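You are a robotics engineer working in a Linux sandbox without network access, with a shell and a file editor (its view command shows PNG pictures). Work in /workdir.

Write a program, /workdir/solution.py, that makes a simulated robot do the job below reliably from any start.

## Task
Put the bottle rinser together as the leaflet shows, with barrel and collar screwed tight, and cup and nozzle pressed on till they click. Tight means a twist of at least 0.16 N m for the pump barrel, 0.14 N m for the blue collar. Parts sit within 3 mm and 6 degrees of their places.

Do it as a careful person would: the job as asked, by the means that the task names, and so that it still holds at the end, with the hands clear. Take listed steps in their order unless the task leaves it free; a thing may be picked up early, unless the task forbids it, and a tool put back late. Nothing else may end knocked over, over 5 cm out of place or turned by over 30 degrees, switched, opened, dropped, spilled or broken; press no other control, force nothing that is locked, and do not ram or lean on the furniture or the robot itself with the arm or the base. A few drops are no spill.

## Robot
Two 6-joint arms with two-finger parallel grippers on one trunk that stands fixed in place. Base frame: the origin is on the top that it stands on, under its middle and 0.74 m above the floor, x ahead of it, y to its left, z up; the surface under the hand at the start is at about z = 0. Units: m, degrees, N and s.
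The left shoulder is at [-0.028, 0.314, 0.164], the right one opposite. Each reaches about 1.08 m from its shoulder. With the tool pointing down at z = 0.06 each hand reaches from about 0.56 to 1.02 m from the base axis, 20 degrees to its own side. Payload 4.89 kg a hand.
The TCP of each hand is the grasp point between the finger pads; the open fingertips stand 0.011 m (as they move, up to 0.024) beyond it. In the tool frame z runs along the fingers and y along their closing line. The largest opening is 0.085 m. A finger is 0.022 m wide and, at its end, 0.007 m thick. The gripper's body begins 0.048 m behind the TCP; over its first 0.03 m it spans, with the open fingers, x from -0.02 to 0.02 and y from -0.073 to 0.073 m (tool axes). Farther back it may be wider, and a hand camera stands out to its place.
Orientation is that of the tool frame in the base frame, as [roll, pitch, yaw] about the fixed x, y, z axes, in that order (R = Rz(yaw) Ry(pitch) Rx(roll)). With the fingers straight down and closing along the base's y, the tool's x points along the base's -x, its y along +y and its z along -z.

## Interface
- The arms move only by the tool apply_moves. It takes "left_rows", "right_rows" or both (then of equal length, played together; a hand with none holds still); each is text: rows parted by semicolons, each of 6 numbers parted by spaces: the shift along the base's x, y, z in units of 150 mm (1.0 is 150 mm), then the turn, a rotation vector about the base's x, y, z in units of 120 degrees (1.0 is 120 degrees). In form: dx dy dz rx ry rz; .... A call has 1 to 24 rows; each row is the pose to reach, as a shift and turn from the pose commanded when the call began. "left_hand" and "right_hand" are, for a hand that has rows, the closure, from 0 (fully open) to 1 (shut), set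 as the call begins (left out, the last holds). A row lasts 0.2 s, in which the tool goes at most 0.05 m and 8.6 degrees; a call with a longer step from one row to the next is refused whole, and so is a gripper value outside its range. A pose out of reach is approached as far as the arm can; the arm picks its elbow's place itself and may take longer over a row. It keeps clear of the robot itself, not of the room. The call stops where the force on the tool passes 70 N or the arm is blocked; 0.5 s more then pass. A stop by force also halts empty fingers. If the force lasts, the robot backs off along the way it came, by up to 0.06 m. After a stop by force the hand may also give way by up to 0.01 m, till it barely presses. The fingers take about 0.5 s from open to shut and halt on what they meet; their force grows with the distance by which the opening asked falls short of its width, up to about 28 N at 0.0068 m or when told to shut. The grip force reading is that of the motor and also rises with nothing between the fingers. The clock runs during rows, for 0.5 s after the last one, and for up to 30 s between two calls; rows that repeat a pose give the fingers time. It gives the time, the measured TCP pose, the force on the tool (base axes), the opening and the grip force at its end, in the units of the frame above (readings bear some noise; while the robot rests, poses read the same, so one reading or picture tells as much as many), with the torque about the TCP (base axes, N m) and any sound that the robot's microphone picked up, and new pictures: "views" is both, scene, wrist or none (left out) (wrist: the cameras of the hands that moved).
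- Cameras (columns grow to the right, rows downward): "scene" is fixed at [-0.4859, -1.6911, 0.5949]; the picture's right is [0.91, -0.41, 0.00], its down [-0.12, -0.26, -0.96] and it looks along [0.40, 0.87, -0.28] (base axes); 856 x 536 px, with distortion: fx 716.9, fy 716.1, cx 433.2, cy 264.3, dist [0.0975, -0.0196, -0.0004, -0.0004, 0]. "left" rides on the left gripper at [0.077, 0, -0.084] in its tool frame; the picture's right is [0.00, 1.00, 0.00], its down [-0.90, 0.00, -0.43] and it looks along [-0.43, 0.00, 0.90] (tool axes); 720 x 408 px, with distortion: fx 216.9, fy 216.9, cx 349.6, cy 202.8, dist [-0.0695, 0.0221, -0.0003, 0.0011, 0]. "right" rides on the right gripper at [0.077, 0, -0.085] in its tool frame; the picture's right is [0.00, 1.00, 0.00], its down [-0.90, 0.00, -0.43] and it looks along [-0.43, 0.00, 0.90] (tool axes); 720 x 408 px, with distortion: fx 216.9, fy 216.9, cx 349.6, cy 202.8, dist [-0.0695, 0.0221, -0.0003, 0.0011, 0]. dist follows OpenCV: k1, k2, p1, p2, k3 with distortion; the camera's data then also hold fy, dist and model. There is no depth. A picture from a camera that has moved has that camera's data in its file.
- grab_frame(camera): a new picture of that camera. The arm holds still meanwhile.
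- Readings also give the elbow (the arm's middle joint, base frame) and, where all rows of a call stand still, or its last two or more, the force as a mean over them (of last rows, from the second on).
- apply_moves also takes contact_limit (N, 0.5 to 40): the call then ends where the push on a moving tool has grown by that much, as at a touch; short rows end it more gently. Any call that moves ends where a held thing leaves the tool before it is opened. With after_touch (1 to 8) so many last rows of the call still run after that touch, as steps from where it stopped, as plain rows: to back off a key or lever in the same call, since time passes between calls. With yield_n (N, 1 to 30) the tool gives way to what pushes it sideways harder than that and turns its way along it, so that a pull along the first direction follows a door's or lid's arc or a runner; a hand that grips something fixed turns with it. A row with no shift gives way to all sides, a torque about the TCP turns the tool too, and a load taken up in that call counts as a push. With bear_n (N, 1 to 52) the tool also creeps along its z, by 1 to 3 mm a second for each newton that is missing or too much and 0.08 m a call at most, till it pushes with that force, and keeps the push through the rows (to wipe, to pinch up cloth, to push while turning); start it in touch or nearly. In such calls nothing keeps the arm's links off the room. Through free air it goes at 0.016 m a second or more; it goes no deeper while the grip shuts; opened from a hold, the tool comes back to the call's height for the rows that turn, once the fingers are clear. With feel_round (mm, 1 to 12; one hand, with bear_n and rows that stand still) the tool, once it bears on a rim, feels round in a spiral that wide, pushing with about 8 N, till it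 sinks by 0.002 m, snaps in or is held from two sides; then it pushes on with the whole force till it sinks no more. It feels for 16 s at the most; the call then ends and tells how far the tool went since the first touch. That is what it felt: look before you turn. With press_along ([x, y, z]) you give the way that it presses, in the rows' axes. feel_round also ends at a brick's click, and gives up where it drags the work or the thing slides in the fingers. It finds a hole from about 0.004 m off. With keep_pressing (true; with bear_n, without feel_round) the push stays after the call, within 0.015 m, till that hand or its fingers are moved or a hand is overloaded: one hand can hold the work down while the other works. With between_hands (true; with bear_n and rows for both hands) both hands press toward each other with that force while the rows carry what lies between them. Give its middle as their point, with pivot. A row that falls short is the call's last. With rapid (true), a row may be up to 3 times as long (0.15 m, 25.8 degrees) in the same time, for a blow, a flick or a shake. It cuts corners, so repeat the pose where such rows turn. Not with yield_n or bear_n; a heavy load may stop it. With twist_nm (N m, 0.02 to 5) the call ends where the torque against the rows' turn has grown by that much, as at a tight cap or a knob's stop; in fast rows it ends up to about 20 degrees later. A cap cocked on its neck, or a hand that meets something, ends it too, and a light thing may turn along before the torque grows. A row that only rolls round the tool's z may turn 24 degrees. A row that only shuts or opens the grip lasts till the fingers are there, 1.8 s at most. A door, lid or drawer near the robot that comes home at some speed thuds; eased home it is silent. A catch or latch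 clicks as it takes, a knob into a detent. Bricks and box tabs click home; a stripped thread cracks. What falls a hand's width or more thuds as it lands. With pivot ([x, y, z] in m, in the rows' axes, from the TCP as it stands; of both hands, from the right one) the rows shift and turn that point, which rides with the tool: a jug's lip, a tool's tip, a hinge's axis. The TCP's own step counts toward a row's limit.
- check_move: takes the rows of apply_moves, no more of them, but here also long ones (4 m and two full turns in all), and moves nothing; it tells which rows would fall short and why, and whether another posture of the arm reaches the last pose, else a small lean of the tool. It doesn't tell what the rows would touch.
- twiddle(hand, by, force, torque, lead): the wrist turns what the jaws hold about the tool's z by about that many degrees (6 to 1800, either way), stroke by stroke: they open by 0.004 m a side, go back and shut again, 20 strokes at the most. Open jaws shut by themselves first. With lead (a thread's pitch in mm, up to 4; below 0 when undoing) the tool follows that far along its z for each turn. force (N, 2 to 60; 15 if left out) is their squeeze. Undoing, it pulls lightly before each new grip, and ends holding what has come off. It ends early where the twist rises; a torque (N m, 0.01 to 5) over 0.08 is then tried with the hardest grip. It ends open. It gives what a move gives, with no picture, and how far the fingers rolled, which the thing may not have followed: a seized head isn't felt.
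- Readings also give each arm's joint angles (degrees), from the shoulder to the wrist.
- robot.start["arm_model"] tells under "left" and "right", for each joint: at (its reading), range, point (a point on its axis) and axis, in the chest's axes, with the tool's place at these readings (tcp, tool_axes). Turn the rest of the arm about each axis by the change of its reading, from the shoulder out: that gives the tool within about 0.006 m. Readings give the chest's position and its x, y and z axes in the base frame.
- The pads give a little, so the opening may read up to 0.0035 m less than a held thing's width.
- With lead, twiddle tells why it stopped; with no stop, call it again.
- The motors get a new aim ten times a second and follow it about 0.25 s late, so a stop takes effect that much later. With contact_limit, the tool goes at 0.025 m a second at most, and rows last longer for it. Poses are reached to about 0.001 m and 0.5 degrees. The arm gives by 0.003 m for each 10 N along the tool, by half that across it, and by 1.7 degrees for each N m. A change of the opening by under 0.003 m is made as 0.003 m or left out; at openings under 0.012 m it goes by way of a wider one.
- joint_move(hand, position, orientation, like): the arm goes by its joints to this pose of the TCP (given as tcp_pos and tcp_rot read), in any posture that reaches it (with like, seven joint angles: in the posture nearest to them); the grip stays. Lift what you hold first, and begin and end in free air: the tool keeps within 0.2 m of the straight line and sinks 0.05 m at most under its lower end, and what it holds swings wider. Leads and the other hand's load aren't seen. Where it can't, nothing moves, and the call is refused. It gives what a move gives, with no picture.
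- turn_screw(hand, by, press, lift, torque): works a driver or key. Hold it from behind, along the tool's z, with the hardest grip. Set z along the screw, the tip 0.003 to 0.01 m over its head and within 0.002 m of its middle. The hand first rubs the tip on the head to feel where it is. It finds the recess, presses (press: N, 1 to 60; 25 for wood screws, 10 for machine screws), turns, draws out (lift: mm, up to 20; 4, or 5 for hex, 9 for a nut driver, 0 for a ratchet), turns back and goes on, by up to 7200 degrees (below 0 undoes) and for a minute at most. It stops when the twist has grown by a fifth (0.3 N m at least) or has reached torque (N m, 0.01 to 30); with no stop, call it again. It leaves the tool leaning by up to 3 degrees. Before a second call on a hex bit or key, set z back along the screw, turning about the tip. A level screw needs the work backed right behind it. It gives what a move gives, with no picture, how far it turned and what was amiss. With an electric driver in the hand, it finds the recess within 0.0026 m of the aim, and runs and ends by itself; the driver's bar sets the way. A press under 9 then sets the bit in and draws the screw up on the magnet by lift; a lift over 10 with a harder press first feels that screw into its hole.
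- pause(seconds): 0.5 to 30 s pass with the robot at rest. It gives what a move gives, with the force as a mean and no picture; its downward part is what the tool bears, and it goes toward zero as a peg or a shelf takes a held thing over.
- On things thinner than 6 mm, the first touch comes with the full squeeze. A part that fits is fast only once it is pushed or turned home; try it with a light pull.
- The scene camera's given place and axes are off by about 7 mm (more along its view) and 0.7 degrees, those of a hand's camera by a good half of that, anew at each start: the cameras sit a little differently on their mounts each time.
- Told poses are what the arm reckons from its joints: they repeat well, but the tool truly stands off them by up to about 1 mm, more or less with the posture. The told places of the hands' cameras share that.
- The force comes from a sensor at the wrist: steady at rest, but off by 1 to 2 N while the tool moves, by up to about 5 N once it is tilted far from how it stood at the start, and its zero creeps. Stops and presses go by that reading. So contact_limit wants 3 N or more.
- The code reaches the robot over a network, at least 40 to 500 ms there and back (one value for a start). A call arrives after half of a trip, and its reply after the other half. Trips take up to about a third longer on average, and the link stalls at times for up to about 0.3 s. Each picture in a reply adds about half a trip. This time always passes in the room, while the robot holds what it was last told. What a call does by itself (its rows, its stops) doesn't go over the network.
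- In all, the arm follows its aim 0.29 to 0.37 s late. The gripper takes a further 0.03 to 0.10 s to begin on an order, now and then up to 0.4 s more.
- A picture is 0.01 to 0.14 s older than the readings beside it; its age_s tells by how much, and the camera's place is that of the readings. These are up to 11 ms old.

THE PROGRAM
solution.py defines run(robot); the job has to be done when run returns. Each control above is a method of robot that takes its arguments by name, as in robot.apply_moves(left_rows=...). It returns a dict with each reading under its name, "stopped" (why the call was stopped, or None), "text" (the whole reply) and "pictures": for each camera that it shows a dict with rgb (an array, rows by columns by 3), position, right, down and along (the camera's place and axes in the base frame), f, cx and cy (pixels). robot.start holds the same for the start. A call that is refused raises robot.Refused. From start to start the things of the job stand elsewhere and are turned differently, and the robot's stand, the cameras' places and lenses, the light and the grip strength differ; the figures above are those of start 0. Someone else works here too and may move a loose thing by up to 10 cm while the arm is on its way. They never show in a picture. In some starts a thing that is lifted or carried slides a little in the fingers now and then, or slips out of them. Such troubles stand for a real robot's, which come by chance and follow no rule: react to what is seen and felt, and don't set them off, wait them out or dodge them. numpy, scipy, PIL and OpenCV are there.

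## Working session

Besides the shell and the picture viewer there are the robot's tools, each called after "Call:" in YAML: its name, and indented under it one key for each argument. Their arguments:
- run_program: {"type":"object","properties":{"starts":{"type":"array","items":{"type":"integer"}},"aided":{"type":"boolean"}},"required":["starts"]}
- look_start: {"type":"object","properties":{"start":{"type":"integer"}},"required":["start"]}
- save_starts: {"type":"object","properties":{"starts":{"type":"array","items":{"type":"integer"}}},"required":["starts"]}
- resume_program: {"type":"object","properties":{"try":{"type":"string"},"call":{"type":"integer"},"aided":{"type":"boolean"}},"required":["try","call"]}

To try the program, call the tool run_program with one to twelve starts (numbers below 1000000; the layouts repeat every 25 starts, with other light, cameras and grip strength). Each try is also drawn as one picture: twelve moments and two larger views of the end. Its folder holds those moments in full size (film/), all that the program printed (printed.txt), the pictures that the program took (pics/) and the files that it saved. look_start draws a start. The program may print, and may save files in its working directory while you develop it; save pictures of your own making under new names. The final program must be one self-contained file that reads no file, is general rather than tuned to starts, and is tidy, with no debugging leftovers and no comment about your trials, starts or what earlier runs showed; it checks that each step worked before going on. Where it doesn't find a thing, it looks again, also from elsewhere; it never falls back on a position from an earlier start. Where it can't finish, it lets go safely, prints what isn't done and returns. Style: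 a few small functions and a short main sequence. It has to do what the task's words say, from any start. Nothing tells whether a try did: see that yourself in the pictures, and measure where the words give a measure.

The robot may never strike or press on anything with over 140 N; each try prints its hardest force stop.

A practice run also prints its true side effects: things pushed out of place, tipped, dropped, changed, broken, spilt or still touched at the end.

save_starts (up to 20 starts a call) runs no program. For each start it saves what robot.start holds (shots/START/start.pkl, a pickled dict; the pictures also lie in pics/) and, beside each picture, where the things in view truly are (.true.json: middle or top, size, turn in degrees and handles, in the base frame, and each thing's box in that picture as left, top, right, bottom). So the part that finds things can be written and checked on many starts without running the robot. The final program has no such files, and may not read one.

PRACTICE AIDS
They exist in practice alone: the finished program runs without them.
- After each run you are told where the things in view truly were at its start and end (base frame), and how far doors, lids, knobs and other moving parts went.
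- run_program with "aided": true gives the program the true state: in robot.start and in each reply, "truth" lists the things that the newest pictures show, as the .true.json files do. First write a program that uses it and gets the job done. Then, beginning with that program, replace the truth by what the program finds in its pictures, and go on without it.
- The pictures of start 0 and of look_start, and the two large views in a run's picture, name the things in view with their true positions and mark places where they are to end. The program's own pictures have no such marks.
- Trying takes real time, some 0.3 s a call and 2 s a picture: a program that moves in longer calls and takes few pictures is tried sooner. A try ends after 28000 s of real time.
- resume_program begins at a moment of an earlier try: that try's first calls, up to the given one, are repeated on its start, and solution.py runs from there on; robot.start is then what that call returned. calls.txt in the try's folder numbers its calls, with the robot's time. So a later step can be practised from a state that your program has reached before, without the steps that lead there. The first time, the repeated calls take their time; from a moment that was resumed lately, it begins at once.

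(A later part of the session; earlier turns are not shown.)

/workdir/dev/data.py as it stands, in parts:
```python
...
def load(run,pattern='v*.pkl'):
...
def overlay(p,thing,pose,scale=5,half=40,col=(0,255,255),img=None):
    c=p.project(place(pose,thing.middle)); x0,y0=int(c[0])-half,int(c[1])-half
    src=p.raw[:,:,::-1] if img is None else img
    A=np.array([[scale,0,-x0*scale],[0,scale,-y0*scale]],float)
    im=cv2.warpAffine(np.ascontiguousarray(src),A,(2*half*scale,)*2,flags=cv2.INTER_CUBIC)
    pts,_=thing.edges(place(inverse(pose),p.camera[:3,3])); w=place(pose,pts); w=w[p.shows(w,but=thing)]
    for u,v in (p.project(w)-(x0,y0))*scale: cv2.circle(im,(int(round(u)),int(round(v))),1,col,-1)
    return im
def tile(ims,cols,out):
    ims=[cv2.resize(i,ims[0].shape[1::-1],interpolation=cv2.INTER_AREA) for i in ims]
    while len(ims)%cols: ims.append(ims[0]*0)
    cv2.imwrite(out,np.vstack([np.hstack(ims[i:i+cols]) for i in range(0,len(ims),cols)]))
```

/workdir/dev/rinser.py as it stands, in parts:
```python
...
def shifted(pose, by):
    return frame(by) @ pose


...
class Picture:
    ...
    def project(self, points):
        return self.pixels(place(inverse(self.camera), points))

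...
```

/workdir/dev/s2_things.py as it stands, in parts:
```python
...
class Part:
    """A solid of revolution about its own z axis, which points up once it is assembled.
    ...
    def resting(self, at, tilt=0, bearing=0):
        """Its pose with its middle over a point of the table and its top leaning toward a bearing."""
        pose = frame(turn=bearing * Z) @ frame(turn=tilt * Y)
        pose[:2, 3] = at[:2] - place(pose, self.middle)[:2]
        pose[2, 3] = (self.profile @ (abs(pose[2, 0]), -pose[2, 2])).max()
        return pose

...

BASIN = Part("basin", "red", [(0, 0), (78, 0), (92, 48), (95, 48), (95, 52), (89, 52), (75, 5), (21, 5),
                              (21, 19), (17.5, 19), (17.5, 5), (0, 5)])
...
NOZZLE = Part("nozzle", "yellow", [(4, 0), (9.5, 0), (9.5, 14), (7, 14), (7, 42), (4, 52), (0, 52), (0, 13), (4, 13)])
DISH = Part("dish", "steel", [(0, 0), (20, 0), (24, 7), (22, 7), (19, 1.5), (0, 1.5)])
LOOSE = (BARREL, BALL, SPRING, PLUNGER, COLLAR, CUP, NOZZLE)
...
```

```bash
cd /workdir; cat dev/s4_motion.py dev/s5_pictures.py
```

```text
# ---------------------------------------------------------------- moving without touching anything

ROOM_LOW, ROOM_HIGH = np.array([-0.42, -0.9, -1]), np.array([0.76, 0.9, 1.1])
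TABLE_HALF, NEIGHBOUR_TOP = 0.68, 0.32
SWEEP = np.radians([0.85, 0.85, 0.6, 0.3, 0.27, 0.11])  # metres that a degree of each joint moves the hand
PARKED = np.array([[swing, -15, 55, 40, 90, 0] for swing in (-45, -90, 0, -135, 45, -165)], float)


def camera_pose(shot):
    return frame_along(shot["position"], shot["along"], shot["down"])


class Rig:
    """The robot, its newest readings, and what is known of the things around it."""

    def __init__(self, robot):
        self.robot, self.reading = robot, robot.start
        self.things, self.held, self.fitted = {}, {}, []
        self.told_mounts = {hand: inverse(self.tool(hand)) @ camera_pose(robot.start["pictures"][hand]) for hand in HANDS}
        self.mounts = dict(self.told_mounts)
        self.leaflet = None
        self.chance = np.random.default_rng(0)

    def tool(self, hand):
        pose = frame(self.reading[f"{hand}_tcp_pos"])
        pose[:3, :3] = Rotation.from_euler("xyz", self.reading[f"{hand}_tcp_rot"], degrees=True).as_matrix()
        return pose

    def joints(self, hand):
        return np.delete(self.reading[f"{hand}_joint angles"], 2)

    def width(self, hand):
        return min(self.reading[f"{hand}_width"], OPEN)

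    def carried(self, hand):
        """Spheres, in the tool frame, of a hand and what it holds."""
        balls = hand_balls(self.width(hand))
        if hand not in self.held:
            return balls
        part, in_hand = self.held[hand]
        return np.vstack([balls, np.column_stack([place(in_hand, part.balls[:, :3]), part.balls[:, 3]])])

    def body(self, hand, joints=None):
        """Spheres (x, y, z, radius) of an arm, in the base frame."""
        joints = self.joints(hand) if joints is None else joints
        centres, radii, _ = arm_balls(hand, joints, hand_balls(self.width(hand)))
        return np.column_stack([centres[0], radii])


def ball_gaps(centres, radii, balls):
    """The gap between each of the spheres (n, m) and the nearest of some others."""
    gaps = cdist(centres.reshape(-1, 3), balls[:, :3]) - balls[:, 3]
    return gaps.min(axis=1).reshape(centres.shape[:2]) - radii


def room_gaps(rig, centres, radii, skip, floor):
    """The gap between each sphere and the table, the room, the leaflet and the things."""
    gaps = np.minimum(centres - ROOM_LOW, ROOM_HIGH - centres).min(-1)
    gaps = np.minimum(gaps, np.maximum(TABLE_HALF - np.abs(centres[..., 1]), centres[..., 2] - NEIGHBOUR_TOP))
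    if rig.leaflet is None:
        gaps = np.minimum(gaps, np.maximum(0.25 + centres[..., 2] / 2 - centres[..., 0], centres[..., 2] - LEAFLET_TOP[1]))
    else:
        gaps = np.minimum(gaps, leaflet_gap(place(inverse(rig.leaflet), centres)))
    for part, pose in rig.things.items():
        local = place(inverse(pose), centres)
        near = np.linalg.norm(local - part.middle, axis=-1) < part.span + radii + 0.04
        if part not in skip and near.any():
            gaps[near] = np.minimum(gaps[near], part.gap(local[near]))
    return np.minimum(gaps - radii, floor * (centres[..., 2] - radii))


def clearance(rig, hand, joints, carried, skip=(), floor=1.0, fellow=None):
    """For each row of joints, the least gap between the arm and anything else; -1 where out of reach.

    The gap to the table counts `floor` times; of the other arm only the foot counts unless `fellow` is given.
    """
    joints = np.atleast_2d(joints)
    if fellow is None:
        fellow = rig.body(other(hand))[:len(LINKS[0])]
    least = np.full(len(joints), -1.0)
    valid = np.flatnonzero(~np.isnan(joints).any(axis=1))
    for rows in np.array_split(valid, len(valid) // 100 + 1) if len(valid) else ():
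        centres, radii, links = arm_balls(hand, joints[rows], carried)
        moving = links > 0
        gaps = np.minimum(room_gaps(rig, centres[:, moving], radii[moving], skip, floor),
                          ball_gaps(centres[:, moving], radii[moving], np.vstack([POLE, fellow]))).min(axis=1)
        for link, first in ((0, 2), (1, 3), (2, 5)):
            a, b = links == link, links >= first
            apart = np.linalg.norm(centres[:, a, None] - centres[:, None, b], axis=-1)
            gaps = np.minimum(gaps, (apart - radii[a, None] - radii[b]).min(axis=(1, 2)))
        least[rows] = gaps
    return least


def stride(a, b):
    return np.linalg.norm((a - b) * SWEEP, axis=-1)


def explore(start, goal, free, chance):
    """Joint waypoints from start to goal, found by growing two random trees toward each other."""
    trees = [[[start]], [[goal]]]
    for turn in range(1500):
        target, ways = chance.uniform(JOINT_LOW, JOINT_HIGH), {}
        for side, reach in ((turn % 2, 0.25), (1 - turn % 2, np.inf)):
            way = trees[side][np.argmin(stride(np.array([way[-1] for way in trees[side]]), target))]
            target = way[-1] + (target - way[-1]) * min(1, reach / (stride(way[-1], target) + 1e-9))
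            if not free(way[-1], target):
                break
            ways[side] = way + [target]
            trees[side].append(ways[side])
        else:
            return ways[0] + ways[1][-2::-1]
    return None


def shorten(way, free):
    """The way without the waypoints that it does not need."""
    way = [joints for a, b in zip(way, way[1:]) for joints in np.linspace(a, b, 4)[:-1]] + [way[-1]]
    kept, at = [way[0]], 0
    while at < len(way) - 1:
        at = next(to for to in range(len(way) - 1, at, -1) if to == at + 1 or free(way[at], way[to]))
        kept.append(way[at])
    return kept


def route(rig, hand, goal):
    """Joint waypoints to the goal that keep well off everything, and more so the farther from their ends."""
    ends = np.array([rig.joints(hand), goal])
    gaps = partial(clearance, rig, hand, carried=rig.carried(hand), floor=0.27, fellow=rig.body(other(hand)))
    at_ends = gaps(ends)
    for margin in (0.025, 0.012, 0.005):
        def free(a, b):
            joints = np.linspace(a, b, int(stride(a, b) / 0.015) + 2)
            eased = at_ends - 2 * MM + 3 * margin * stride(joints[:, None], ends)
            return (gaps(joints) >= np.minimum(margin, eased.min(axis=1))).all()

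        for rise in (0, 0.05, 0.1, 0.2, 0.3):
            over = joints_for(hand, shifted(link_frames(hand, ends)[:, -1], rise * Z))
            way = [ends[0], *over, goal] if rise else list(ends)
            if not np.isnan(way).any() and all(map(free, way, way[1:])):
                return way
        way = explore(*ends, free, rig.chance)
        if way:
            return shorten(way, free)
    raise Trouble(f"the {hand} arm finds no free way")


def play(rig, hand, poses, **options):
    """Moves the tool through the poses, one a row; returns why it was stopped, or None."""
    for first in range(0, len(poses), 24):
        now = rig.tool(hand)
        rows = [np.r_[(pose - now)[:3, 3] / 0.15, turn_between(now, pose) / 120] for pose in poses[first:first + 24]]
        text = "; ".join(" ".join(f"{value:.6f}" for value in row) for row in rows)
        rig.reading = rig.robot.apply_moves(**{f"{hand}_rows": text}, **options)
        if rig.reading["stopped"]:
            break
    return rig.reading["stopped"]


def line(start, end, step=0.01):
    """Poses along a straight move, without its start."""
    turn = turn_between(start, end)
    count = int(max(distance(start, end) / step, np.linalg.norm(turn) / 6)) + 1
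    poses = np.array([frame(turn=turn * share) @ start for share in np.arange(1, count + 1) / count])
    poses[:, :3, 3] = np.linspace(start[:3, 3], end[:3, 3], count + 1)[1:]
    return poses


def glide(rig, hand, end, step=0.02, **options):
    """Moves the tool straight to a pose and lets it settle; returns why it was stopped, or None."""
    return play(rig, hand, [*line(rig.tool(hand), end, step), end], **options)


def rows_along(hand, a, b):
    """Tool poses, no farther apart than a row may be, from one set of joint angles to another."""
    joints = np.linspace(a, b, 60)
    poses = link_frames(hand, joints)[:, -1]
    cost = [max(distance(p, q) / 0.04, np.linalg.norm(turn_between(p, q)) / 7.5, np.abs(b - a).max() / 59 / 9)
            for p, q in zip(poses, poses[1:])]
    spent = np.cumsum([0, *cost])
    shares = np.interp(np.linspace(0, spent[-1], int(spent[-1]) + 2)[1:], spent, np.linspace(0, 1, 60))
    return link_frames(hand, a + shares[:, None] * (b - a))[:, -1]


def travel(rig, hand, goal):
    """Takes an arm through free air to the goal's joint angles."""
    if stride(rig.joints(hand), goal) < 0.003:
        return
    way, poses = route(rig, hand, goal), []
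    for a, b in zip(way, way[1:]):
        poses += list(rows_along(hand, a, b))
        poses.append(poses[-1])
    stopped = play(rig, hand, poses)
    if stopped or stride(rig.joints(hand), goal) > 0.03:
        raise Trouble(f"the {hand} arm did not arrive: {stopped}")


def make_room(rig, hand, joints):
    """Parks the other arm where it is out of the way of these postures."""
    idle = other(hand)
    centres, radii, _ = arm_balls(hand, np.atleast_2d(joints), hand_balls(OPEN))
    apart = np.array([ball_gaps(centres, radii, rig.body(idle, park)[len(LINKS[0]):]).min() for park in PARKED])
    score = np.minimum(apart, 0.1) - 0.01 * stride(PARKED, rig.joints(idle))
    score[clearance(rig, idle, PARKED, rig.carried(idle), fellow=rig.body(hand)) < 0.01] -= 1
    travel(rig, idle, PARKED[np.argmax(score)])


def set_width(rig, hand, width):
    play(rig, hand, [rig.tool(hand)], **{f"{hand}_hand": float(np.clip(1 - width / OPEN, 0, 1))})


# ---------------------------------------------------------------- pictures, and fitting shapes to them

class Picture:
    """One picture of a hand camera, with where the robot stood."""

    def __init__(self, rig, hand, shot):
        self.rig, self.hand = rig, hand
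        self.tool = rig.tool(hand)
        self.lens = np.array([[shot["f"], 0, shot["cx"]], [0, shot["fy"], shot["cy"]], [0, 0, 1]])
        self.warp = np.array(shot["dist"], float)
        self.rgb = cv2.GaussianBlur(shot["rgb"].astype(np.float32), (0, 0), 0.6)
        self.size = np.array(self.rgb.shape[1::-1])
        self.robot = np.vstack([POLE, rig.body(other(hand)), rig.body(hand)])

    @property
    def camera(self):
        return self.tool @ self.rig.mounts[self.hand]

    def edge_image(self, thing):
        return self.rgb

    def pixels(self, points):
        """Where points, given in the camera's frame, appear."""
        flat = np.clip(points[..., :2] / np.maximum(points[..., 2:], 1e-3), -3, 3)
        k1, k2, p1, p2, k3 = self.warp
        square = (flat ** 2).sum(-1, keepdims=True)
        flat = flat * (1 + square * (k1 + square * (k2 + square * k3)) + 2 * (flat @ (p2, p1))[..., None]) + square * (p2, p1)
        return flat * np.diag(self.lens)[:2] + self.lens[:2, 2]

    def project(self, points):
        return self.pixels(place(inverse(self.camera), points))

    def rays(self, pixels):
        flat = cv2.undistortPoints(np.array(pixels, float).reshape(-1, 1, 2), self.lens, self.warp)[:, 0]
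        return unit(np.column_stack([flat, np.ones(len(flat))])) @ self.camera[:3, :3].T

    def on_level(self, pixels, z):
        """Where the rays through these pixels reach the height z."""
        eye, rays = self.camera[:3, 3], self.rays(pixels)
        return eye + rays * (z - eye[2]) / np.minimum(rays[:, 2:], -1e-3)

    def shows(self, points, but=None):
        """Which points lie within the picture, and not behind the robot, the leaflet or a thing."""
        eye, pixels = self.camera[:3, 3], self.project(points)
        rays, lengths = unit(points - eye), np.linalg.norm(points - eye, axis=1)
        seen = ((pixels > 2) & (pixels < self.size - 3)).all(axis=1)
        off, radii = self.robot[:, :3] - eye, self.robot[:, 3]
        apart = (off ** 2).sum(1)
        along = rays @ off.T
        seen &= ~((apart - along ** 2 < radii ** 2) & (along > radii) & (along < lengths[:, None])).any(axis=1)
        for thing, pose in self.rig.things.items():
            if thing is not but and seen.any():
                seen[seen] = reach_of(thing, pose, eye, rays[seen]) > lengths[seen] - 2 * MM
        return seen


def reach_of(thing, pose, eye, rays):
    """How far rays go till they meet a thing at this pose."""
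    eye, rays = place(inverse(pose), eye), rays @ pose[:3, :3]
    near = np.linalg.norm(np.cross(thing.middle - eye, rays), axis=1) < thing.span
    lengths = np.full(len(rays), np.inf)
    lengths[near] = thing.hit(eye, rays[near])
    return lengths


def sample(image, pixels):
    maps = np.ascontiguousarray(pixels, np.float32).reshape(len(pixels), -1, 2)
    values = cv2.remap(image, maps, None, cv2.INTER_CUBIC, borderMode=cv2.BORDER_REPLICATE)
    return values.reshape(*pixels.shape[:-1], -1)


def nearest_edges(image, pixels, normals, reach):
    """For each pixel, how far along its normal the most telling edge lies, and how strong that is (0 to 1)."""
    steps = np.arange(-reach - 1.5, reach + 1.6, 0.5)
    strips = sample(image, pixels[:, None] + steps[:, None] * normals[:, None])
    change = np.linalg.norm(strips[:, 2:] - strips[:, :-2], axis=-1)
    before, peak, after, steps = change[:, :-2], change[:, 1:-1], change[:, 2:], steps[2:-2]
    merit = np.sqrt(peak) * (peak >= np.maximum(before, after)) * np.exp(-(steps / reach) ** 2)
    best = np.arange(len(pixels)), merit.argmax(axis=1)
    offsets = steps[best[1]] + 0.25 * (after - before)[best] / ((2 * peak - before - after)[best] + 1e-6)
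    return np.clip(offsets, -reach, reach), np.clip(peak[best] / 12 - 0.25, 0, 1) * (merit[best] > 0)


def fit(thing, pictures, model, spread, reaches=(5, 4, 3, 2, 1.5, 1.5)):
    """The values, near zero by about `spread`, for which a thing's edges fall on those of the pictures.

    `model(values, picture)` gives the thing's pose in that camera's frame. Also returns the share of
    the edges that found a match.
    """
    spread = np.array(spread, float)
    values, matched = np.zeros(len(spread)), np.zeros(1)
    for reach in reaches:
        slopes, offsets, strengths = [np.zeros((0, len(spread)))], [], []
        for picture in pictures:
            pose = model(values * spread, picture)
            points, tangents = thing.edges(inverse(pose)[:3, 3])
            seen = picture.shows(place(picture.camera @ pose, points), but=thing)
            if seen.sum() < 5:
                continue
            points, tangents = points[seen], tangents[seen]
            pixels = picture.pixels(place(pose, points))
            normals = unit(picture.pixels(place(pose, points + 1e-4 * tangents)) - pixels)[:, ::-1] * (1, -1)
            offset, strength = nearest_edges(picture.edge_image(thing), pixels, normals, reach)
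            nudged = [picture.pixels(place(model((values + nudge) * spread, picture), points))
                      for nudge in 0.01 * np.eye(len(spread))]
            slopes.append(((np.array(nudged) - pixels) * normals).sum(-1).T / 0.01)
            offsets += list(offset)
            strengths += list(strength)
        if not offsets:
            break
        slopes, offsets, step = np.vstack(slopes), np.array(offsets), np.zeros(len(spread))
        for _ in range(4):
            weights = np.array(strengths) / (1 + (3 * (offsets - slopes @ step) / reach) ** 2)
            step = np.linalg.solve(slopes.T @ (weights[:, None] * slopes) + np.eye(len(spread)),
                                   slopes.T @ (weights * offsets) - values)
        values += step
        matched = np.array(strengths) * (np.abs(offsets - slopes @ step) < 0.8)
    return values * spread, matched.mean()
```

```bash
cd /workdir; cat dev/rec.py dev/fake.py dev/truthlib.py dev/data.py dev/bundle.py dev/build.sh; cat /tmp/dry.py; cat solution.py
```

```text
"""Development only: wraps the robot, keeps every picture with readings and truth."""
import pickle, numpy as np, time
class Recorder:
    def __init__(s, robot, verbose=True):
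        s._r=robot; s.start=robot.start; s.last=robot.start; s.truth={}; s.n=0; s.tag=''; s.calls=0; s.verbose=verbose
        s._note(robot.start,'start')
    def _note(s,d,name):
        if 'left_tcp_pos' in d: s.last=d
        t=d.get('truth'); fresh={}
        if t:
            for th in (t['things'] if isinstance(t,dict) else t):
                if th['name']!='leaflet' or abs(th['centre'][1])<.62: fresh.setdefault(th['name'],th)
            s.truth.update(fresh)
        for cam,p in (d.get('pictures') or {}).items():
            if cam=='scene': continue
            rec=dict(p); rec.update(cam=cam,truth=dict(s.truth),fresh=fresh,tag=s.tag,call=s.calls,
                read={k:v for k,v in s.last.items() if k not in('pictures','truth','arm_model')})
            s.n+=1; pickle.dump(rec,open(f'v{s.n:03d}_{cam[0]}_{s.tag}.pkl','wb'))
        return d
    def __getattr__(s,name):
        f=getattr(s._r,name)
        if name=='Refused' or not callable(f): return f
        def call(**kw):
            s.calls+=1
            d=f(**kw)
            if s.verbose and name!='grab_frame':
                opts={k:v for k,v in kw.items() if not k.endswith('_rows')}
                h='left' if 'left_rows' in kw else 'right'
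                if (opts or d.get('stopped')) and 'left_tcp_pos' in d:
                    heard=[l for l in d['text'].split('\n') if 'heard' in l or 'felt' in l or 'feel' in l]
                    print(f"      #{s.calls} t={d['t']} {h[0]} {opts} pos={d[h+'_tcp_pos']} rot={d[h+'_tcp_rot']} F={d[h+'_wrist_force']} T={d[h+'_ft_torque']} w={d[h+'_width']} {heard or ''} {(d.get('stopped') or '')[:100]}")
                elif 'heard' in d['text']:
                    print(f"      #{s.calls} t={d['t']}",[l for l in d['text'].split('\n') if 'heard' in l])
            return s._note(d,name)
        return call

import contextlib, traceback
def logged(work,robot):
    with open('log.txt','w',buffering=1) as f, contextlib.redirect_stdout(f):
        try: work(Recorder(robot))
        except Exception: traceback.print_exc(file=f); bad=True
        else: bad=False
    if bad: print('CRASH (see log)')
"""Development only: a kinematic stand-in for the robot."""
import pickle, numpy as np, rinser as M, layouts
from scipy.spatial.transform import Rotation as Rot
class Fake:
    class Refused(Exception): pass
    def __init__(s,start):
        s.start=pickle.load(open(f'/workdir/shots/{start%25}/start.pkl','rb')); s.state={k:v for k,v in s.start.items() if k not in('pictures',)}
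        s.things={k:v for k,v in layouts.layout(start%25).items()}; s.rows=0; s.calls=0
    def apply_moves(s,**kw):
        s.calls+=1; d=dict(s.state,stopped=None,text='')
        for h in M.HANDS:
            if h+'_rows' not in kw: continue
            rows=np.array([[float(v) for v in r.split()] for r in kw[h+'_rows'].split(';')]); assert len(rows)<=24
            p0=np.array(d[h+'_tcp_pos']); R0=Rot.from_euler('xyz',d[h+'_tcp_rot'],degrees=True); p,R=p0,R0; q=np.delete(d[h+'_joint angles'],2)
            for r in rows:
                p1=p0+r[:3]*.15; R1=Rot.from_rotvec(r[3:]*120,degrees=True)*R0; w=(R.inv()*R1).as_rotvec(degrees=True)
                roll=np.linalg.norm(w[:2])<.5 and np.linalg.norm(p1-p)<.002
                if np.linalg.norm(p1-p)>.05 or np.linalg.norm(w)>(24 if roll else 8.6): raise s.Refused(f'step {np.linalg.norm(p1-p)} {np.linalg.norm(w)}')
                p,R=p1,R1; T=M.frame(p); T[:3,:3]=R.as_matrix(); q1=M.joints_for(h,T)[0]
                if np.isnan(q1).any(): print('fake: row out of reach'); q1=q
                if np.abs(q1-q).max()>26: print('fake: joint jump',np.round(q1-q))
                q=q1
            d[h+'_tcp_pos']=p.tolist(); d[h+'_tcp_rot']=R.as_euler('xyz',degrees=True).tolist(); d[h+'_joint angles']=np.insert(q,2,0).tolist()
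            if h+'_hand' in kw: d[h+'_width']=.085*(1-kw[h+'_hand'])
        d['t']=round(d['t']+.2*len(rows)+.7,1); s.state=d; return d
    def grab_frame(s,camera): return dict(stopped=None,text='',pictures={},truth=list(s.things.values()))
"""Development only: truth -> poses."""
from rinser import *
NAMES={'rinser basin':BASIN,'valve ball':BALL,'pump spring':SPRING,'pump plunger':PLUNGER,'pump barrel':BARREL,'blue collar':COLLAR,'neck cup':CUP,'spray nozzle':NOZZLE,'little dish':DISH}
def true_pose(part,t):
    az=t['yaw']+(90 if part is BARREL else 0)
    P=frame(turn=(0,0,az))@frame(turn=(0,t['tilt'] if part is not BALL else 0,0))
    P[:3,3]=np.array(t['centre'])-P[:3,:3]@part.middle
    return P
def true_leaflet(t):
    return frame((t['centre'][0],t['centre'][1],0),(0,0,t['yaw']+90))@frame((-0.0965,0,0))
def fill(rig,truth):
    for n,t in truth.items():
        if n in NAMES: rig.things[NAMES[n]]=true_pose(NAMES[n],t)
        if n=='leaflet': rig.leaflet=true_leaflet(t)
"""Development only: load recorded pictures."""
import glob,pickle,os,rinser as M,numpy as np,cv2
from truthlib import *
class _R: pass
def load(run,pattern='v*.pkl'):
    run=run if run.startswith('/') else '/workdir/runs/'+run
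    s=int(run.split('start')[-1])
    first=sorted(glob.glob(run+'/v00[12]_*_.pkl'))
    r=_R()
    if first:
        recs=[pickle.load(open(f,'rb')) for f in first]
        r.start=dict(recs[0]['read'],pictures={x['cam']:x for x in recs})
    else: r.start=pickle.load(open(f'/workdir/shots/{s}/start.pkl','rb'))
    rig=M.Rig(r); pics=[]
    for f in sorted(glob.glob(run+'/'+pattern)):
        rec=pickle.load(open(f,'rb'))
        if rec.get('cam') not in M.HANDS: continue
        rig.reading=rec['read']; p=M.Picture(rig,rec['cam'],rec); p.tag=rec.get('tag',os.path.basename(f)[5:-4]); p.truth=rec['truth']; p.fresh=rec.get('fresh'); p.file=f; p.raw=rec['rgb']; p.read=rec['read']; pics.append(p)
    return rig,pics
def overlay(p,thing,pose,scale=5,half=40,col=(0,255,255),img=None):
    c=p.project(place(pose,thing.middle)); x0,y0=int(c[0])-half,int(c[1])-half
    src=p.raw[:,:,::-1] if img is None else img
    A=np.array([[scale,0,-x0*scale],[0,scale,-y0*scale]],float)
    im=cv2.warpAffine(np.ascontiguousarray(src),A,(2*half*scale,)*2,flags=cv2.INTER_CUBIC)
    pts,_=thing.edges(place(inverse(pose),p.camera[:3,3])); w=place(pose,pts); w=w[p.shows(w,but=thing)]
    for u,v in (p.project(w)-(x0,y0))*scale: cv2.circle(im,(int(round(u)),int(round(v))),1,col,-1)
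    return im
def tile(ims,cols,out):
    ims=[cv2.resize(i,ims[0].shape[1::-1],interpolation=cv2.INTER_AREA) for i in ims]
    while len(ims)%cols: ims.append(ims[0]*0)
    cv2.imwrite(out,np.vstack([np.hstack(ims[i:i+cols]) for i in range(0,len(ims),cols)]))
"""Development only: fit the parts' profiles, camera mounts and places jointly."""
import sys,time,pickle
from data import *
T={
 BASIN:(lambda a:[(0,0),(a[0],0),(a[1],a[2]),(95,a[2]),(95,52),(a[4],a[3]),(a[5],a[6]),(a[7],a[6]),(a[7],a[8]),(a[9],a[8]),(a[9],a[6]),(0,a[6])],[78,92,48,52,88.5,75,5,20.5,19,17.5]),
 BARREL:(lambda a:[(0,0),(a[0],0),(a[1],1.5),(a[1],83.5),(a[2],85),(a[3],85),(a[3],6),(0,6)],[15.5,16.8,15.8,13.5]),
 PLUNGER:(lambda a:[(0,0),(a[0],0),(a[1],2),(a[1],a[2]),(a[3],a[2]),(a[3],a[4]),(a[5],a[4]),(a[5],a[6]),(a[7],a[6]),(a[7],80),(a[8],82),(0,82)],[11,12.5,14,6,55,5,69,3.5,2.2]),
 COLLAR:(lambda a:[(17.5,0),(a[0],0),(a[0],20),(a[1],20),(a[1],a[2]),(17.5,a[2])],[22.7,6.5,14]),
 CUP:(lambda a:[(a[9],0),(a[0],0),(a[0],a[1]),(a[2],a[3]),(a[2],36),(a[4],36),(a[5],a[6]),(a[7],a[8]),(a[9],a[8])],[13,14,25.5,28,22.5,22.4,29,10,14,5]),
 NOZZLE:(lambda a:[(4,0),(a[0],0),(a[0],a[1]),(a[2],a[1]),(a[2],a[3]),(a[4],52),(0,52),(0,13),(4,13)],[9.5,13,7,42,4]),
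}
T={k:(f,np.array(a,float)) for k,(f,a) in T.items()}
def setp(part,a): part.__init__(part.name,part.colour,T[part][0](a))
for part,(f,a) in T.items(): setp(part,a)
LY={BARREL:90,NOZZLE:94.5}
S=[]
for run in sorted(glob.glob('/workdir/runs/013*')):
    rig,pics=load(run); cal=[p for p in pics if p.tag=='calib']; h=cal[0].hand; tr=pics[-1].truth
    pics=[p for p in pics if p.hand==h and p.tag!='']
    B=true_pose(BASIN,tr['rinser basin'])
    v,q=fit(BASIN,cal,lambda v,p: inverse(p.camera@frame(v[:3],v[3:6]))@shifted(B,(*v[6:],0)),[.004]*3+[.4]*3+[.003]*2,(8,6,4,3,2,1.5,1.5))
    rig.mounts[h]=rig.mounts[h]@frame(v[:3],v[3:6]); rig.things={BASIN:shifted(B,(*v[6:],0))}; st={}
    for n,t in tr.items():
        part=NAMES.get(n)
        if part not in T: continue
        best=None
        for az in ([0] if part not in LY else [t['yaw']+k*90 for k in range(4)]):
            m=lambda v,p: inverse(p.camera)@part.resting(np.array(t['centre'][:2])+v[:2],LY.get(part,0),az+v[2])
            v,q=fit(part,pics,m,[.002,.002,3],(3,2,1.5))
            if best is None or q>best[0]: best=(q,np.r_[np.array(t['centre'][:2])+v[:2],az+v[2]])
        st[part]=best[1]
    S.append(dict(rig=rig,h=h,pics=pics,st=st,tr=tr,run=run))
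off={}; n=0
for part in T: off[part]=n; n+=len(T[part][1])
G=n+1; cur={p:T[p][1].copy() for p in T}
for it in range(9):
    N=G+len(S)*(6+3*len(T)); H=np.zeros((N,N)); g=np.zeros(N); stat={p:[] for p in T}
    for si,s in enumerate(S):
        base=G+si*(6+3*len(T)); rig=s['rig']
        rig.things={p:p.resting(x[:2],LY.get(p,0),x[2]) for p,x in s['st'].items()}
        for pi,part in enumerate(T):
            if part not in s['st']: continue
            x=s['st'][part]; f=T[part][0]; a=cur[part]
            prof=part.profile; ax=2*prof[:,0]+(np.roll(prof,-1,0)-prof)[:,0]>0
            dprof=[(np.array(f(a+e))-np.array(f(a)))*1e-3 for e in np.eye(len(a))]
            for p in s['pics']:
                def rel(d): return inverse(p.camera@frame(d[:3]*1e-3,d[3:6]))@part.resting(x[:2]+d[6:8]*1e-3,LY.get(part,0)+d[9],x[2]+d[8])
                P=rel(np.zeros(10))
                if P[2,3]>(.6 if part is BASIN else .3) or P[2,3]<.03: continue
                pts,tan=part.edges(inverse(P)[:3,3]); ok=p.shows(place(p.camera@P,pts),but=part)
                if ok.sum()<10: continue
                pts,tan=pts[ok],tan[ok]; px=p.pixels(place(P,pts)); nr=unit(p.pixels(place(P,pts+1e-4*tan))-px)[:,::-1]*(1,-1)
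                reach=3 if it<3 else 2 if it<6 else 1.5
                o,w=nearest_edges(p.rgb,px,nr,reach); w=w/(1+(3*o/reach)**2)
                J=[((p.pixels(place(rel(e*.01),pts))-px)*nr).sum(1)/.01 for e in np.eye(10)]
                offs,gp=part.from_sides(pts[:,None]); k=gp.argmin(1); sh=np.clip((offs[np.arange(len(k)),k]*part.sides[k]).sum(1)/(part.sides[k]**2).sum(1),0,1)
                for dp in dprof:
                    d=dp[ax][k]*(1-sh[:,None])+np.roll(dp,-1,0)[ax][k]*sh[:,None]
                    mv=unit(pts*(1,1,0))*d[:,:1]+Z*d[:,1:]
                    J.append(((p.pixels(place(P,pts+mv*.01))-px)*nr).sum(1)/.01)
                J=np.array(J).T
                if part is not NOZZLE: J[:,9]=0
                idx=np.r_[base:base+6,base+6+3*pi:base+9+3*pi,G-1,off[part]:off[part]+len(a)]
                H[np.ix_(idx,idx)]+=J.T@(w[:,None]*J); g[idx]+=J.T@(w*o); stat[part].append((w.sum(),(w*o*o).sum(),len(w)))
    pr=np.r_[np.full(G,60),np.full(N-G,1.)]; g[:G-1]-=60*np.concatenate([cur[p]-T[p][1] for p in T]); d=np.linalg.solve(H+np.diag(pr),g)
    for part in T: cur[part]+=d[off[part]:off[part]+len(cur[part])]; setp(part,cur[part])
    LY[NOZZLE]+=d[G-1]
    for si,s in enumerate(S):
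        base=G+si*(6+3*len(T)); s['rig'].mounts[s['h']]=s['rig'].mounts[s['h']]@frame(d[base:base+3]*1e-3,d[base+3:base+6])
        for pi,part in enumerate(T):
            if part in s['st']: s['st'][part]+=d[base+6+3*pi:base+9+3*pi]*(1e-3,1e-3,1)
for part in T:
    w=np.sum(stat[part],0); print(part.name,np.round(T[part][0](cur[part]),1).tolist(),'rms %.2f share %.2f'%(np.sqrt(w[1]/w[0]),w[0]/w[2]))
print(LY[NOZZLE])
for s in S:
    rig,h=s['rig'],s['h']; D=rig.mounts[h][:3,3]-(.077,0,-.085)
    print(s['run'][-2:],h[0],np.round(D*1e3,1),np.round(turn_between(rig.told_mounts[h],rig.mounts[h]),2),' '.join('%s %.1f,%.1f'%(NAMES[n].name[:3],*(1e3*(s['st'][NAMES[n]][:2]-t['centre'][:2]))) for n,t in s['tr'].items() if NAMES.get(n) in T),[int((s['st'][NAMES[n]][2]-s['tr'][n]['yaw']+.5)%360) for n in('pump barrel','spray nozzle')])
pickle.dump({s['run']:(s['h'],s['rig'].mounts[s['h']],{p.name:x for p,x in s['st'].items()}) for s in S},open('/workdir/dev/bundle.pkl','wb'))
#!/bin/bash
cd /workdir/dev; cat s[0-9]_*.py > rinser.py
import sys,runpy,time; sys.path.insert(0,'/workdir/dev')
from fake import Fake
for s in map(int,sys.argv[1:]):
    t=time.time(); runpy.run_path('/workdir/solution.py')['run'](Fake(s)); print(s,round(time.time()-t,1),[l[:100] for l in open('log.txt').read().split('\n') if not l.startswith('[')][-8:])
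import sys
sys.path.insert(0,'/workdir/dev')
from rinser import *
from rec import logged
from truthlib import *
VIEWS=[(0.4,-0.22,0),(0.3,-0.05,-90),(0.33,-0.25,-155),(0.4,-0.45,-120)]
def run(robot): logged(work,robot)
def work(robot):
    rig=Rig(robot)
    for h in HANDS:
        T=rig.tool(h); T[2,3]=0.38; glide(rig,h,T,0.04)
    def look(h,q,tag):
        try:
            make_room(rig,h,q); travel(rig,h,q); play(rig,h,[rig.tool(h)])
        except Trouble as e: print('TROUBLE',e); return
        robot.tag=tag; robot.grab_frame(camera=h)
    for h in HANDS:
        for k,(x,y,a) in enumerate(VIEWS): look(h,joints_for('right',frame((x,y,.38),(0,0,a))@POINTING_DOWN)[0],f'survey{k}')
    fill(rig,robot.truth); print(list(robot.truth))
    if rig.leaflet is None: return
    h='right' if rig.things[BASIN][1,3]<0 and rig.things[BASIN][0,3]>.25 else 'left' if rig.things[BASIN][0,3]>.25 or rig.things[BASIN][1,3]<0 else 'right'
    def options(h,p,z):
        T=np.array([frame((p[0],p[1],z),(0,0,a))@POINTING_DOWN for a in range(0,360,15)]); q=joints_for(h,T)
        c=clearance(rig,h,q,hand_balls(OPEN)); q=q[c>.02]; return q[np.argsort(q[:,5])]
    for n,z in enumerate((.3,.16)):
        q=options(h,rig.things[BASIN][:3,3],z); print(h,z,len(q))
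        if len(q):
            q=q[np.abs(q[:,5]-q[len(q)//2,5])<125]
            for k in (0,len(q)//2,-1)[::1-2*n]: look(h,q[k],'calib')
    for part in LOOSE:
        if part not in rig.things: continue
        p=place(rig.things[part],part.middle); q=options(h,p,max(.11,2*p[2]+.06))
        if len(q): look(h,q[np.argmin(stride(q,rig.joints(h))*rig.chance.uniform(1,1.5,len(q)))],part.name)
    print('done',rig.reading['t'])
```

```bash
cd /workdir/dev; python - <<'E'
import re
s=open('bundle.py').read()
s=s.replace("BASIN:(lambda a:[(0,0),(a[0],0),(a[1],a[2]),(95,a[2]),(95,52),(a[4],a[3]),(a[5],a[6]),(a[7],a[6]),(a[7],a[8]),(a[9],a[8]),(a[9],a[6]),(0,a[6])],[78,92,48,52,88.5,75,5,20.5,19,17.5]),",
"BASIN:(lambda a:[(0,0),(a[0],0),(a[1],52),(a[2],52),(a[3],a[4]),(a[5],a[4]),(a[5],a[6]),(a[7],a[6]),(a[7],a[4]),(0,a[4])],[80,97.3,90.4,75.9,4.5,20.5,18.5,17.5]),")
open('bundle.py','w').write(s)
E
time python bundle.py; python - <<'E'
import json,glob
d=json.load(open(glob.glob('/workdir/shots/1/pics/*scene*.true.json')[0])) if glob.glob('/workdir/shots/1/pics/*scene*.true.json') else None
print(glob.glob('/workdir/shots/1/*'),glob.glob('/workdir/shots/1/pics/*'))
print(json.dumps(d)[:2500])
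E
```

```text
basin [[0.0, 0.0], [78.5, 0.0], [97.9, 52.0], [90.6, 52.0], [76.5, 4.0], [18.7, 4.0], [18.7, 20.5], [18.6, 20.5], [18.6, 4.0], [0.0, 4.0]] rms 0.30 share 0.65
barrel [[0.0, 0.0], [15.6, 0.0], [17.2, 1.5], [17.2, 83.5], [15.7, 85.0], [13.9, 85.0], [13.9, 6.0], [0.0, 6.0]] rms 0.36 share 0.62
plunger [[0.0, 0.0], [11.1, 0.0], [12.5, 2.0], [12.5, 13.8], [5.9, 13.8], [5.9, 55.0], [4.9, 55.0], [4.9, 68.9], [3.5, 68.9], [3.5, 80.0], [2.3, 82.0], [0.0, 82.0]] rms 0.34 share 0.62
collar [[17.5, 0.0], [22.8, 0.0], [22.8, 20.0], [6.2, 20.0], [6.2, 14.0], [17.5, 14.0]] rms 0.30 share 0.69
cup [[4.8, 0.0], [14.2, 0.0], [14.2, 13.9], [25.9, 27.1], [25.9, 36.0], [22.5, 36.0], [22.4, 29.0], [10.0, 13.9], [4.8, 13.9]] rms 0.30 share 0.70
nozzle [[4.0, 0.0], [9.3, 0.0], [9.3, 13.1], [6.9, 13.1], [6.9, 42.1], [3.8, 52.0], [0.0, 52.0], [0.0, 13.0], [4.0, 13.0]] rms 0.34 share 0.65
94.23215770682265
25 l [ 1.1 -0.8  2.4] [-0.32  0.    0.11] bas 0.0,-1.0 plu 0.4,-0.1 bar 0.8,0.5 col 0.3,-0.7 cup 0.2,0.2 noz 0.3,-1.4 [265, 0]
27 l [0.  3.4 1.5] [ 0.19 -0.1   0.3 ] bas 0.0,-0.7 plu -0.5,-0.1 bar 0.6,-0.3 col 0.1,0.0 cup -0.4,0.2 noz -0.3,-0.1 [85, 0]
28 l [-1.2 -2.   3.4] [0.07 0.32 0.08] bas -0.1,-0.2 plu 0.1,-0.8 bar -0.1,-0.3 col 0.1,0.3 cup 0.1,-0.1 noz -0.3,-0.4 [265, 0]
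29 l [ 1.6  1.5 -1.4] [ 0.24 -0.07  0.49] bas -0.2,0.3 plu -0.0,-0.4 bar 0.4,-0.7 col 0.3,0.5 cup -0.5,0.4 noz -0.6,0.4 [265, 0]
30 r [-0.4 -0.1 -9.5] [-0.1   0.27  0.2 ] bas -0.3,-0.5 plu -0.4,-0.1 bar -0.8,-0.6 col -0.4,-0.1 cup -0.2,0.3 noz -1.2,0.1 [85, 0]
31 l [ 0.2 -0.6  4.9] [ 0.06 -0.11 -0.05] bas 0.5,-0.7 plu 0.1,-0.7 bar 0.5,-0.4 cup 0.0,-1.3 noz -0.9,-0.9 col -0.6,-0.3 [85, 0]
32 l [-0.3  0.1  6.5] [-0.01 -0.17 -0.15] bas -0.5,-0.7 plu 0.0,-0.2 bar -0.1,-0.3 col -0.9,-0.5 cup -0.6,0.1 noz -0.1,-0.2 [85, 0]
34 l [-1.2 -0.6 -4.2] [0.07 0.11 0.04] bas 0.3,-0.0 plu 0.4,0.2 bar 0.1,-0.1 col -0.0,0.1 cup -0.3,0.5 noz -0.0,0.1 [265, 0]
35 l [-0.8  0.1 -0.9] [-0.05 -0.28  0.19] bas 0.1,1.2 plu -0.5,0.3 bar -0.0,0.4 col 0.8,0.9 cup 1.0,0.6 noz 0.6,0.8 [266, 0]
36 r [ 2.3  5.2 -3.8] [-0.3   0.13  0.01] bas 0.1,0.0 plu -0.1,0.7 bar -0.8,-0.0 col 0.3,0.5 cup -0.2,0.2 noz -0.5,0.1 [85, 0]
43 r [-3.  -0.9 -1.5] [ 0.11 -0.03 -0.09] bas 0.3,0.3 plu 0.2,-0.3 bar -0.3,-0.2 col 0.1,0.4 cup -0.2,0.6 noz 0.2,-0.2 [266, 0]
48 r [-0.1 -3.2 -3. ] [-0.29 -0.2  -0.33] bas 0.1,0.1 plu -0.3,0.3 bar -0.8,0.4 col 0.2,0.4 cup 0.3,0.2 noz -0.6,-0.1 [86, 0]
['/workdir/shots/1/start.pkl', '/workdir/shots/1/pics'] ['/workdir/shots/1/pics/000_scene.png', '/workdir/shots/1/pics/000_left.json', '/workdir/shots/1/pics/000_left.png', '/workdir/shots/1/pics/000_scene.json', '/workdir/shots/1/pics/000_scene.true.json', '/workdir/shots/1/pics/000_right.true.json', '/workdir/shots/1/pics/000_right.png', '/workdir/shots/1/pics/000_left.true.json', '/workdir/shots/1/pics/000_right.json']
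{"time_s": 0.0, "things": [{"name": "rinser basin", "centre": [0.386, -0.066, 0.026], "size": [0.19, 0.19, 0.052], "yaw": 178.0, "tilt": 0, "foot_top_z": [0.0, 0.052], "box": [328, 243, 454, 321]}, {"name": "valve ball", "centre": [0.185, -0.08, 0.008], "size": [0.016, 0.016, 0.016], "yaw": -160.0, "tilt": 0, "foot_top_z": [0.0, 0.016], "box": [258, 313, 270, 325]}, {"name": "pump spring", "centre": [0.522, 0.227, 0.03], "size": [0.024, 0.024, 0.06], "yaw": 178.0, "tilt": 0, "foot_top_z": [0.0, 0.06], "box": [404, 197, 416, 228]}, {"name": "pump plunger", "centre": [0.219, 0.074, 0.041], "size": [0.025, 0.025, 0.082], "yaw": 151.0, "tilt": 0, "foot_top_z": [0.0, 0.082], "box": [264, 232, 280, 280]}, {"name": "pump barrel", "centre": [0.596, 0.082, 0.017], "size": [0.034, 0.034, 0.085], "yaw": -90.0, "tilt": 90, "foot_top_z": [0.0, 0.034], "box": [448, 226, 496, 248]}, {"name": "blue collar", "centre": [0.301, -0.351, 0.01], "size": [0.046, 0.046, 0.02], "yaw": 51.0, "tilt": 0, "foot_top_z": [0.0, 0.02], "box": [379, 389, 420, 428]}, {"name": "neck cup", "centre": [0.415, -0.235, 0.018], "size": [0.052, 0.052, 0.036], "yaw": -14.0, "tilt": 0, "foot_top_z": [0.0, 0.036], "box": [432, 314, 470, 352]}, {"name": "spray nozzle", "centre": [0.339, -0.47, 0.008], "size": [0.019, 0.019, 0.052], "yaw": 93.0, "tilt": 95, "foot_top_z": [-0.003, 0.02], "box": [458, 453, 496, 497]}, {"name": "leaflet", "centre": [0.642, -0.339, 0.133], "size": [0.42, 0.193, 0.265], "yaw": -92.0, "tilt": 0, "foot_top_z": [0.0, 0.265], "box": [502, 118, 884, 484]}, {"name": "little dish", "centre": [0.31, 0.12, 0.004], "size": [0.048, 0.048, 0.007], "yaw": -90.0, "tilt": 0, "foot_top_z": [0.0, 0.007], "box": [306, 251, 334, 264]}]}
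real	0m34.883s
user	0m34.267s
sys	0m0.501s
```

```bash
cd /workdir/dev; python - <<'E'
s=open('s2_things.py').read()
a=s.index('BASIN = Part'); b=s.index('DISH = Part')
new='''BASIN = Part("basin", "red", [(0, 0), (80, 0), (97.7, 52), (90.5, 52), (76.4, 4.2), (21, 4.2), (21, 18.5),
                              (17.5, 18.5), (17.5, 4.2), (0, 4.2)])
BARREL = Part("barrel", "white", [(0, 0), (15.6, 0), (17.1, 1.5), (17.1, 83.5), (15.7, 85), (13.9, 85), (13.9, 6), (0, 6)],
              (90, 0, 180), (17, 62))
BALL = Part("ball", "green", [(8 * np.sin(a), 8 - 8 * np.cos(a)) for a in np.linspace(0, np.pi, 13)], (0,), (8, 8))
SPRING = Part("spring", "steel", [(0, 0), (12, 0), (12, 60), (0, 60)], (0, 90), (12, 50))
PLUNGER = Part("plunger", "white", [(0, 0), (11.1, 0), (12.5, 2), (12.5, 13.8), (5.9, 13.8), (5.9, 55), (4.9, 55),
                                    (4.9, 69), (3.5, 69), (3.5, 80), (2.3, 82), (0, 82)], (0, 98), (6, 45))
COLLAR = Part("collar", "blue", [(17.5, 0), (22.8, 0), (22.8, 20), (6.2, 20), (6.2, 14), (17.5, 14)], (0, 90, 180), (23, 14))
CUP = Part("cup", "red", [(5, 0), (14, 0), (14, 14), (25.8, 27), (25.8, 36), (22.5, 36), (22.5, 29), (10, 14), (5, 14)],
           (0, 67, 180), (25, 31))
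NOZZLE = Part("nozzle", "yellow", [(4, 0), (9.3, 0), (9.3, 13), (6.9, 13), (6.9, 42), (3.8, 52), (0, 52), (0, 13), (4, 13)],
              (94.3, 0), (7, 34))
'''
open('s2_things.py','w').write(s[:a]+new+s[b:])
E
./build.sh; cat > /tmp/v.py <<'E'
import sys; sys.path.insert(0,'/workdir/dev')
from data import *
B=pickle.load(open('/workdir/dev/bundle.pkl','rb'))
ims=[]
for run in list(B)[:4]:
    h,m,st=B[run]; rig,pics=load(run); rig.mounts[h]=m
    P=BASIN.resting(st['basin'][:2]); cal=[p for p in pics if p.tag=='calib']
    p=cal[4]
    c=p.project(P[:3,3]); 
    ims.append(overlay(p,BASIN,shifted(P,(0,0,0)),scale=2,half=110))
    rig.things={}
    ims.append(overlay(p,BASIN,P,scale=8,half=27))
tile(ims,4,'/tmp/a.png')
E
python /tmp/v.py
```

```text
(no output)
```

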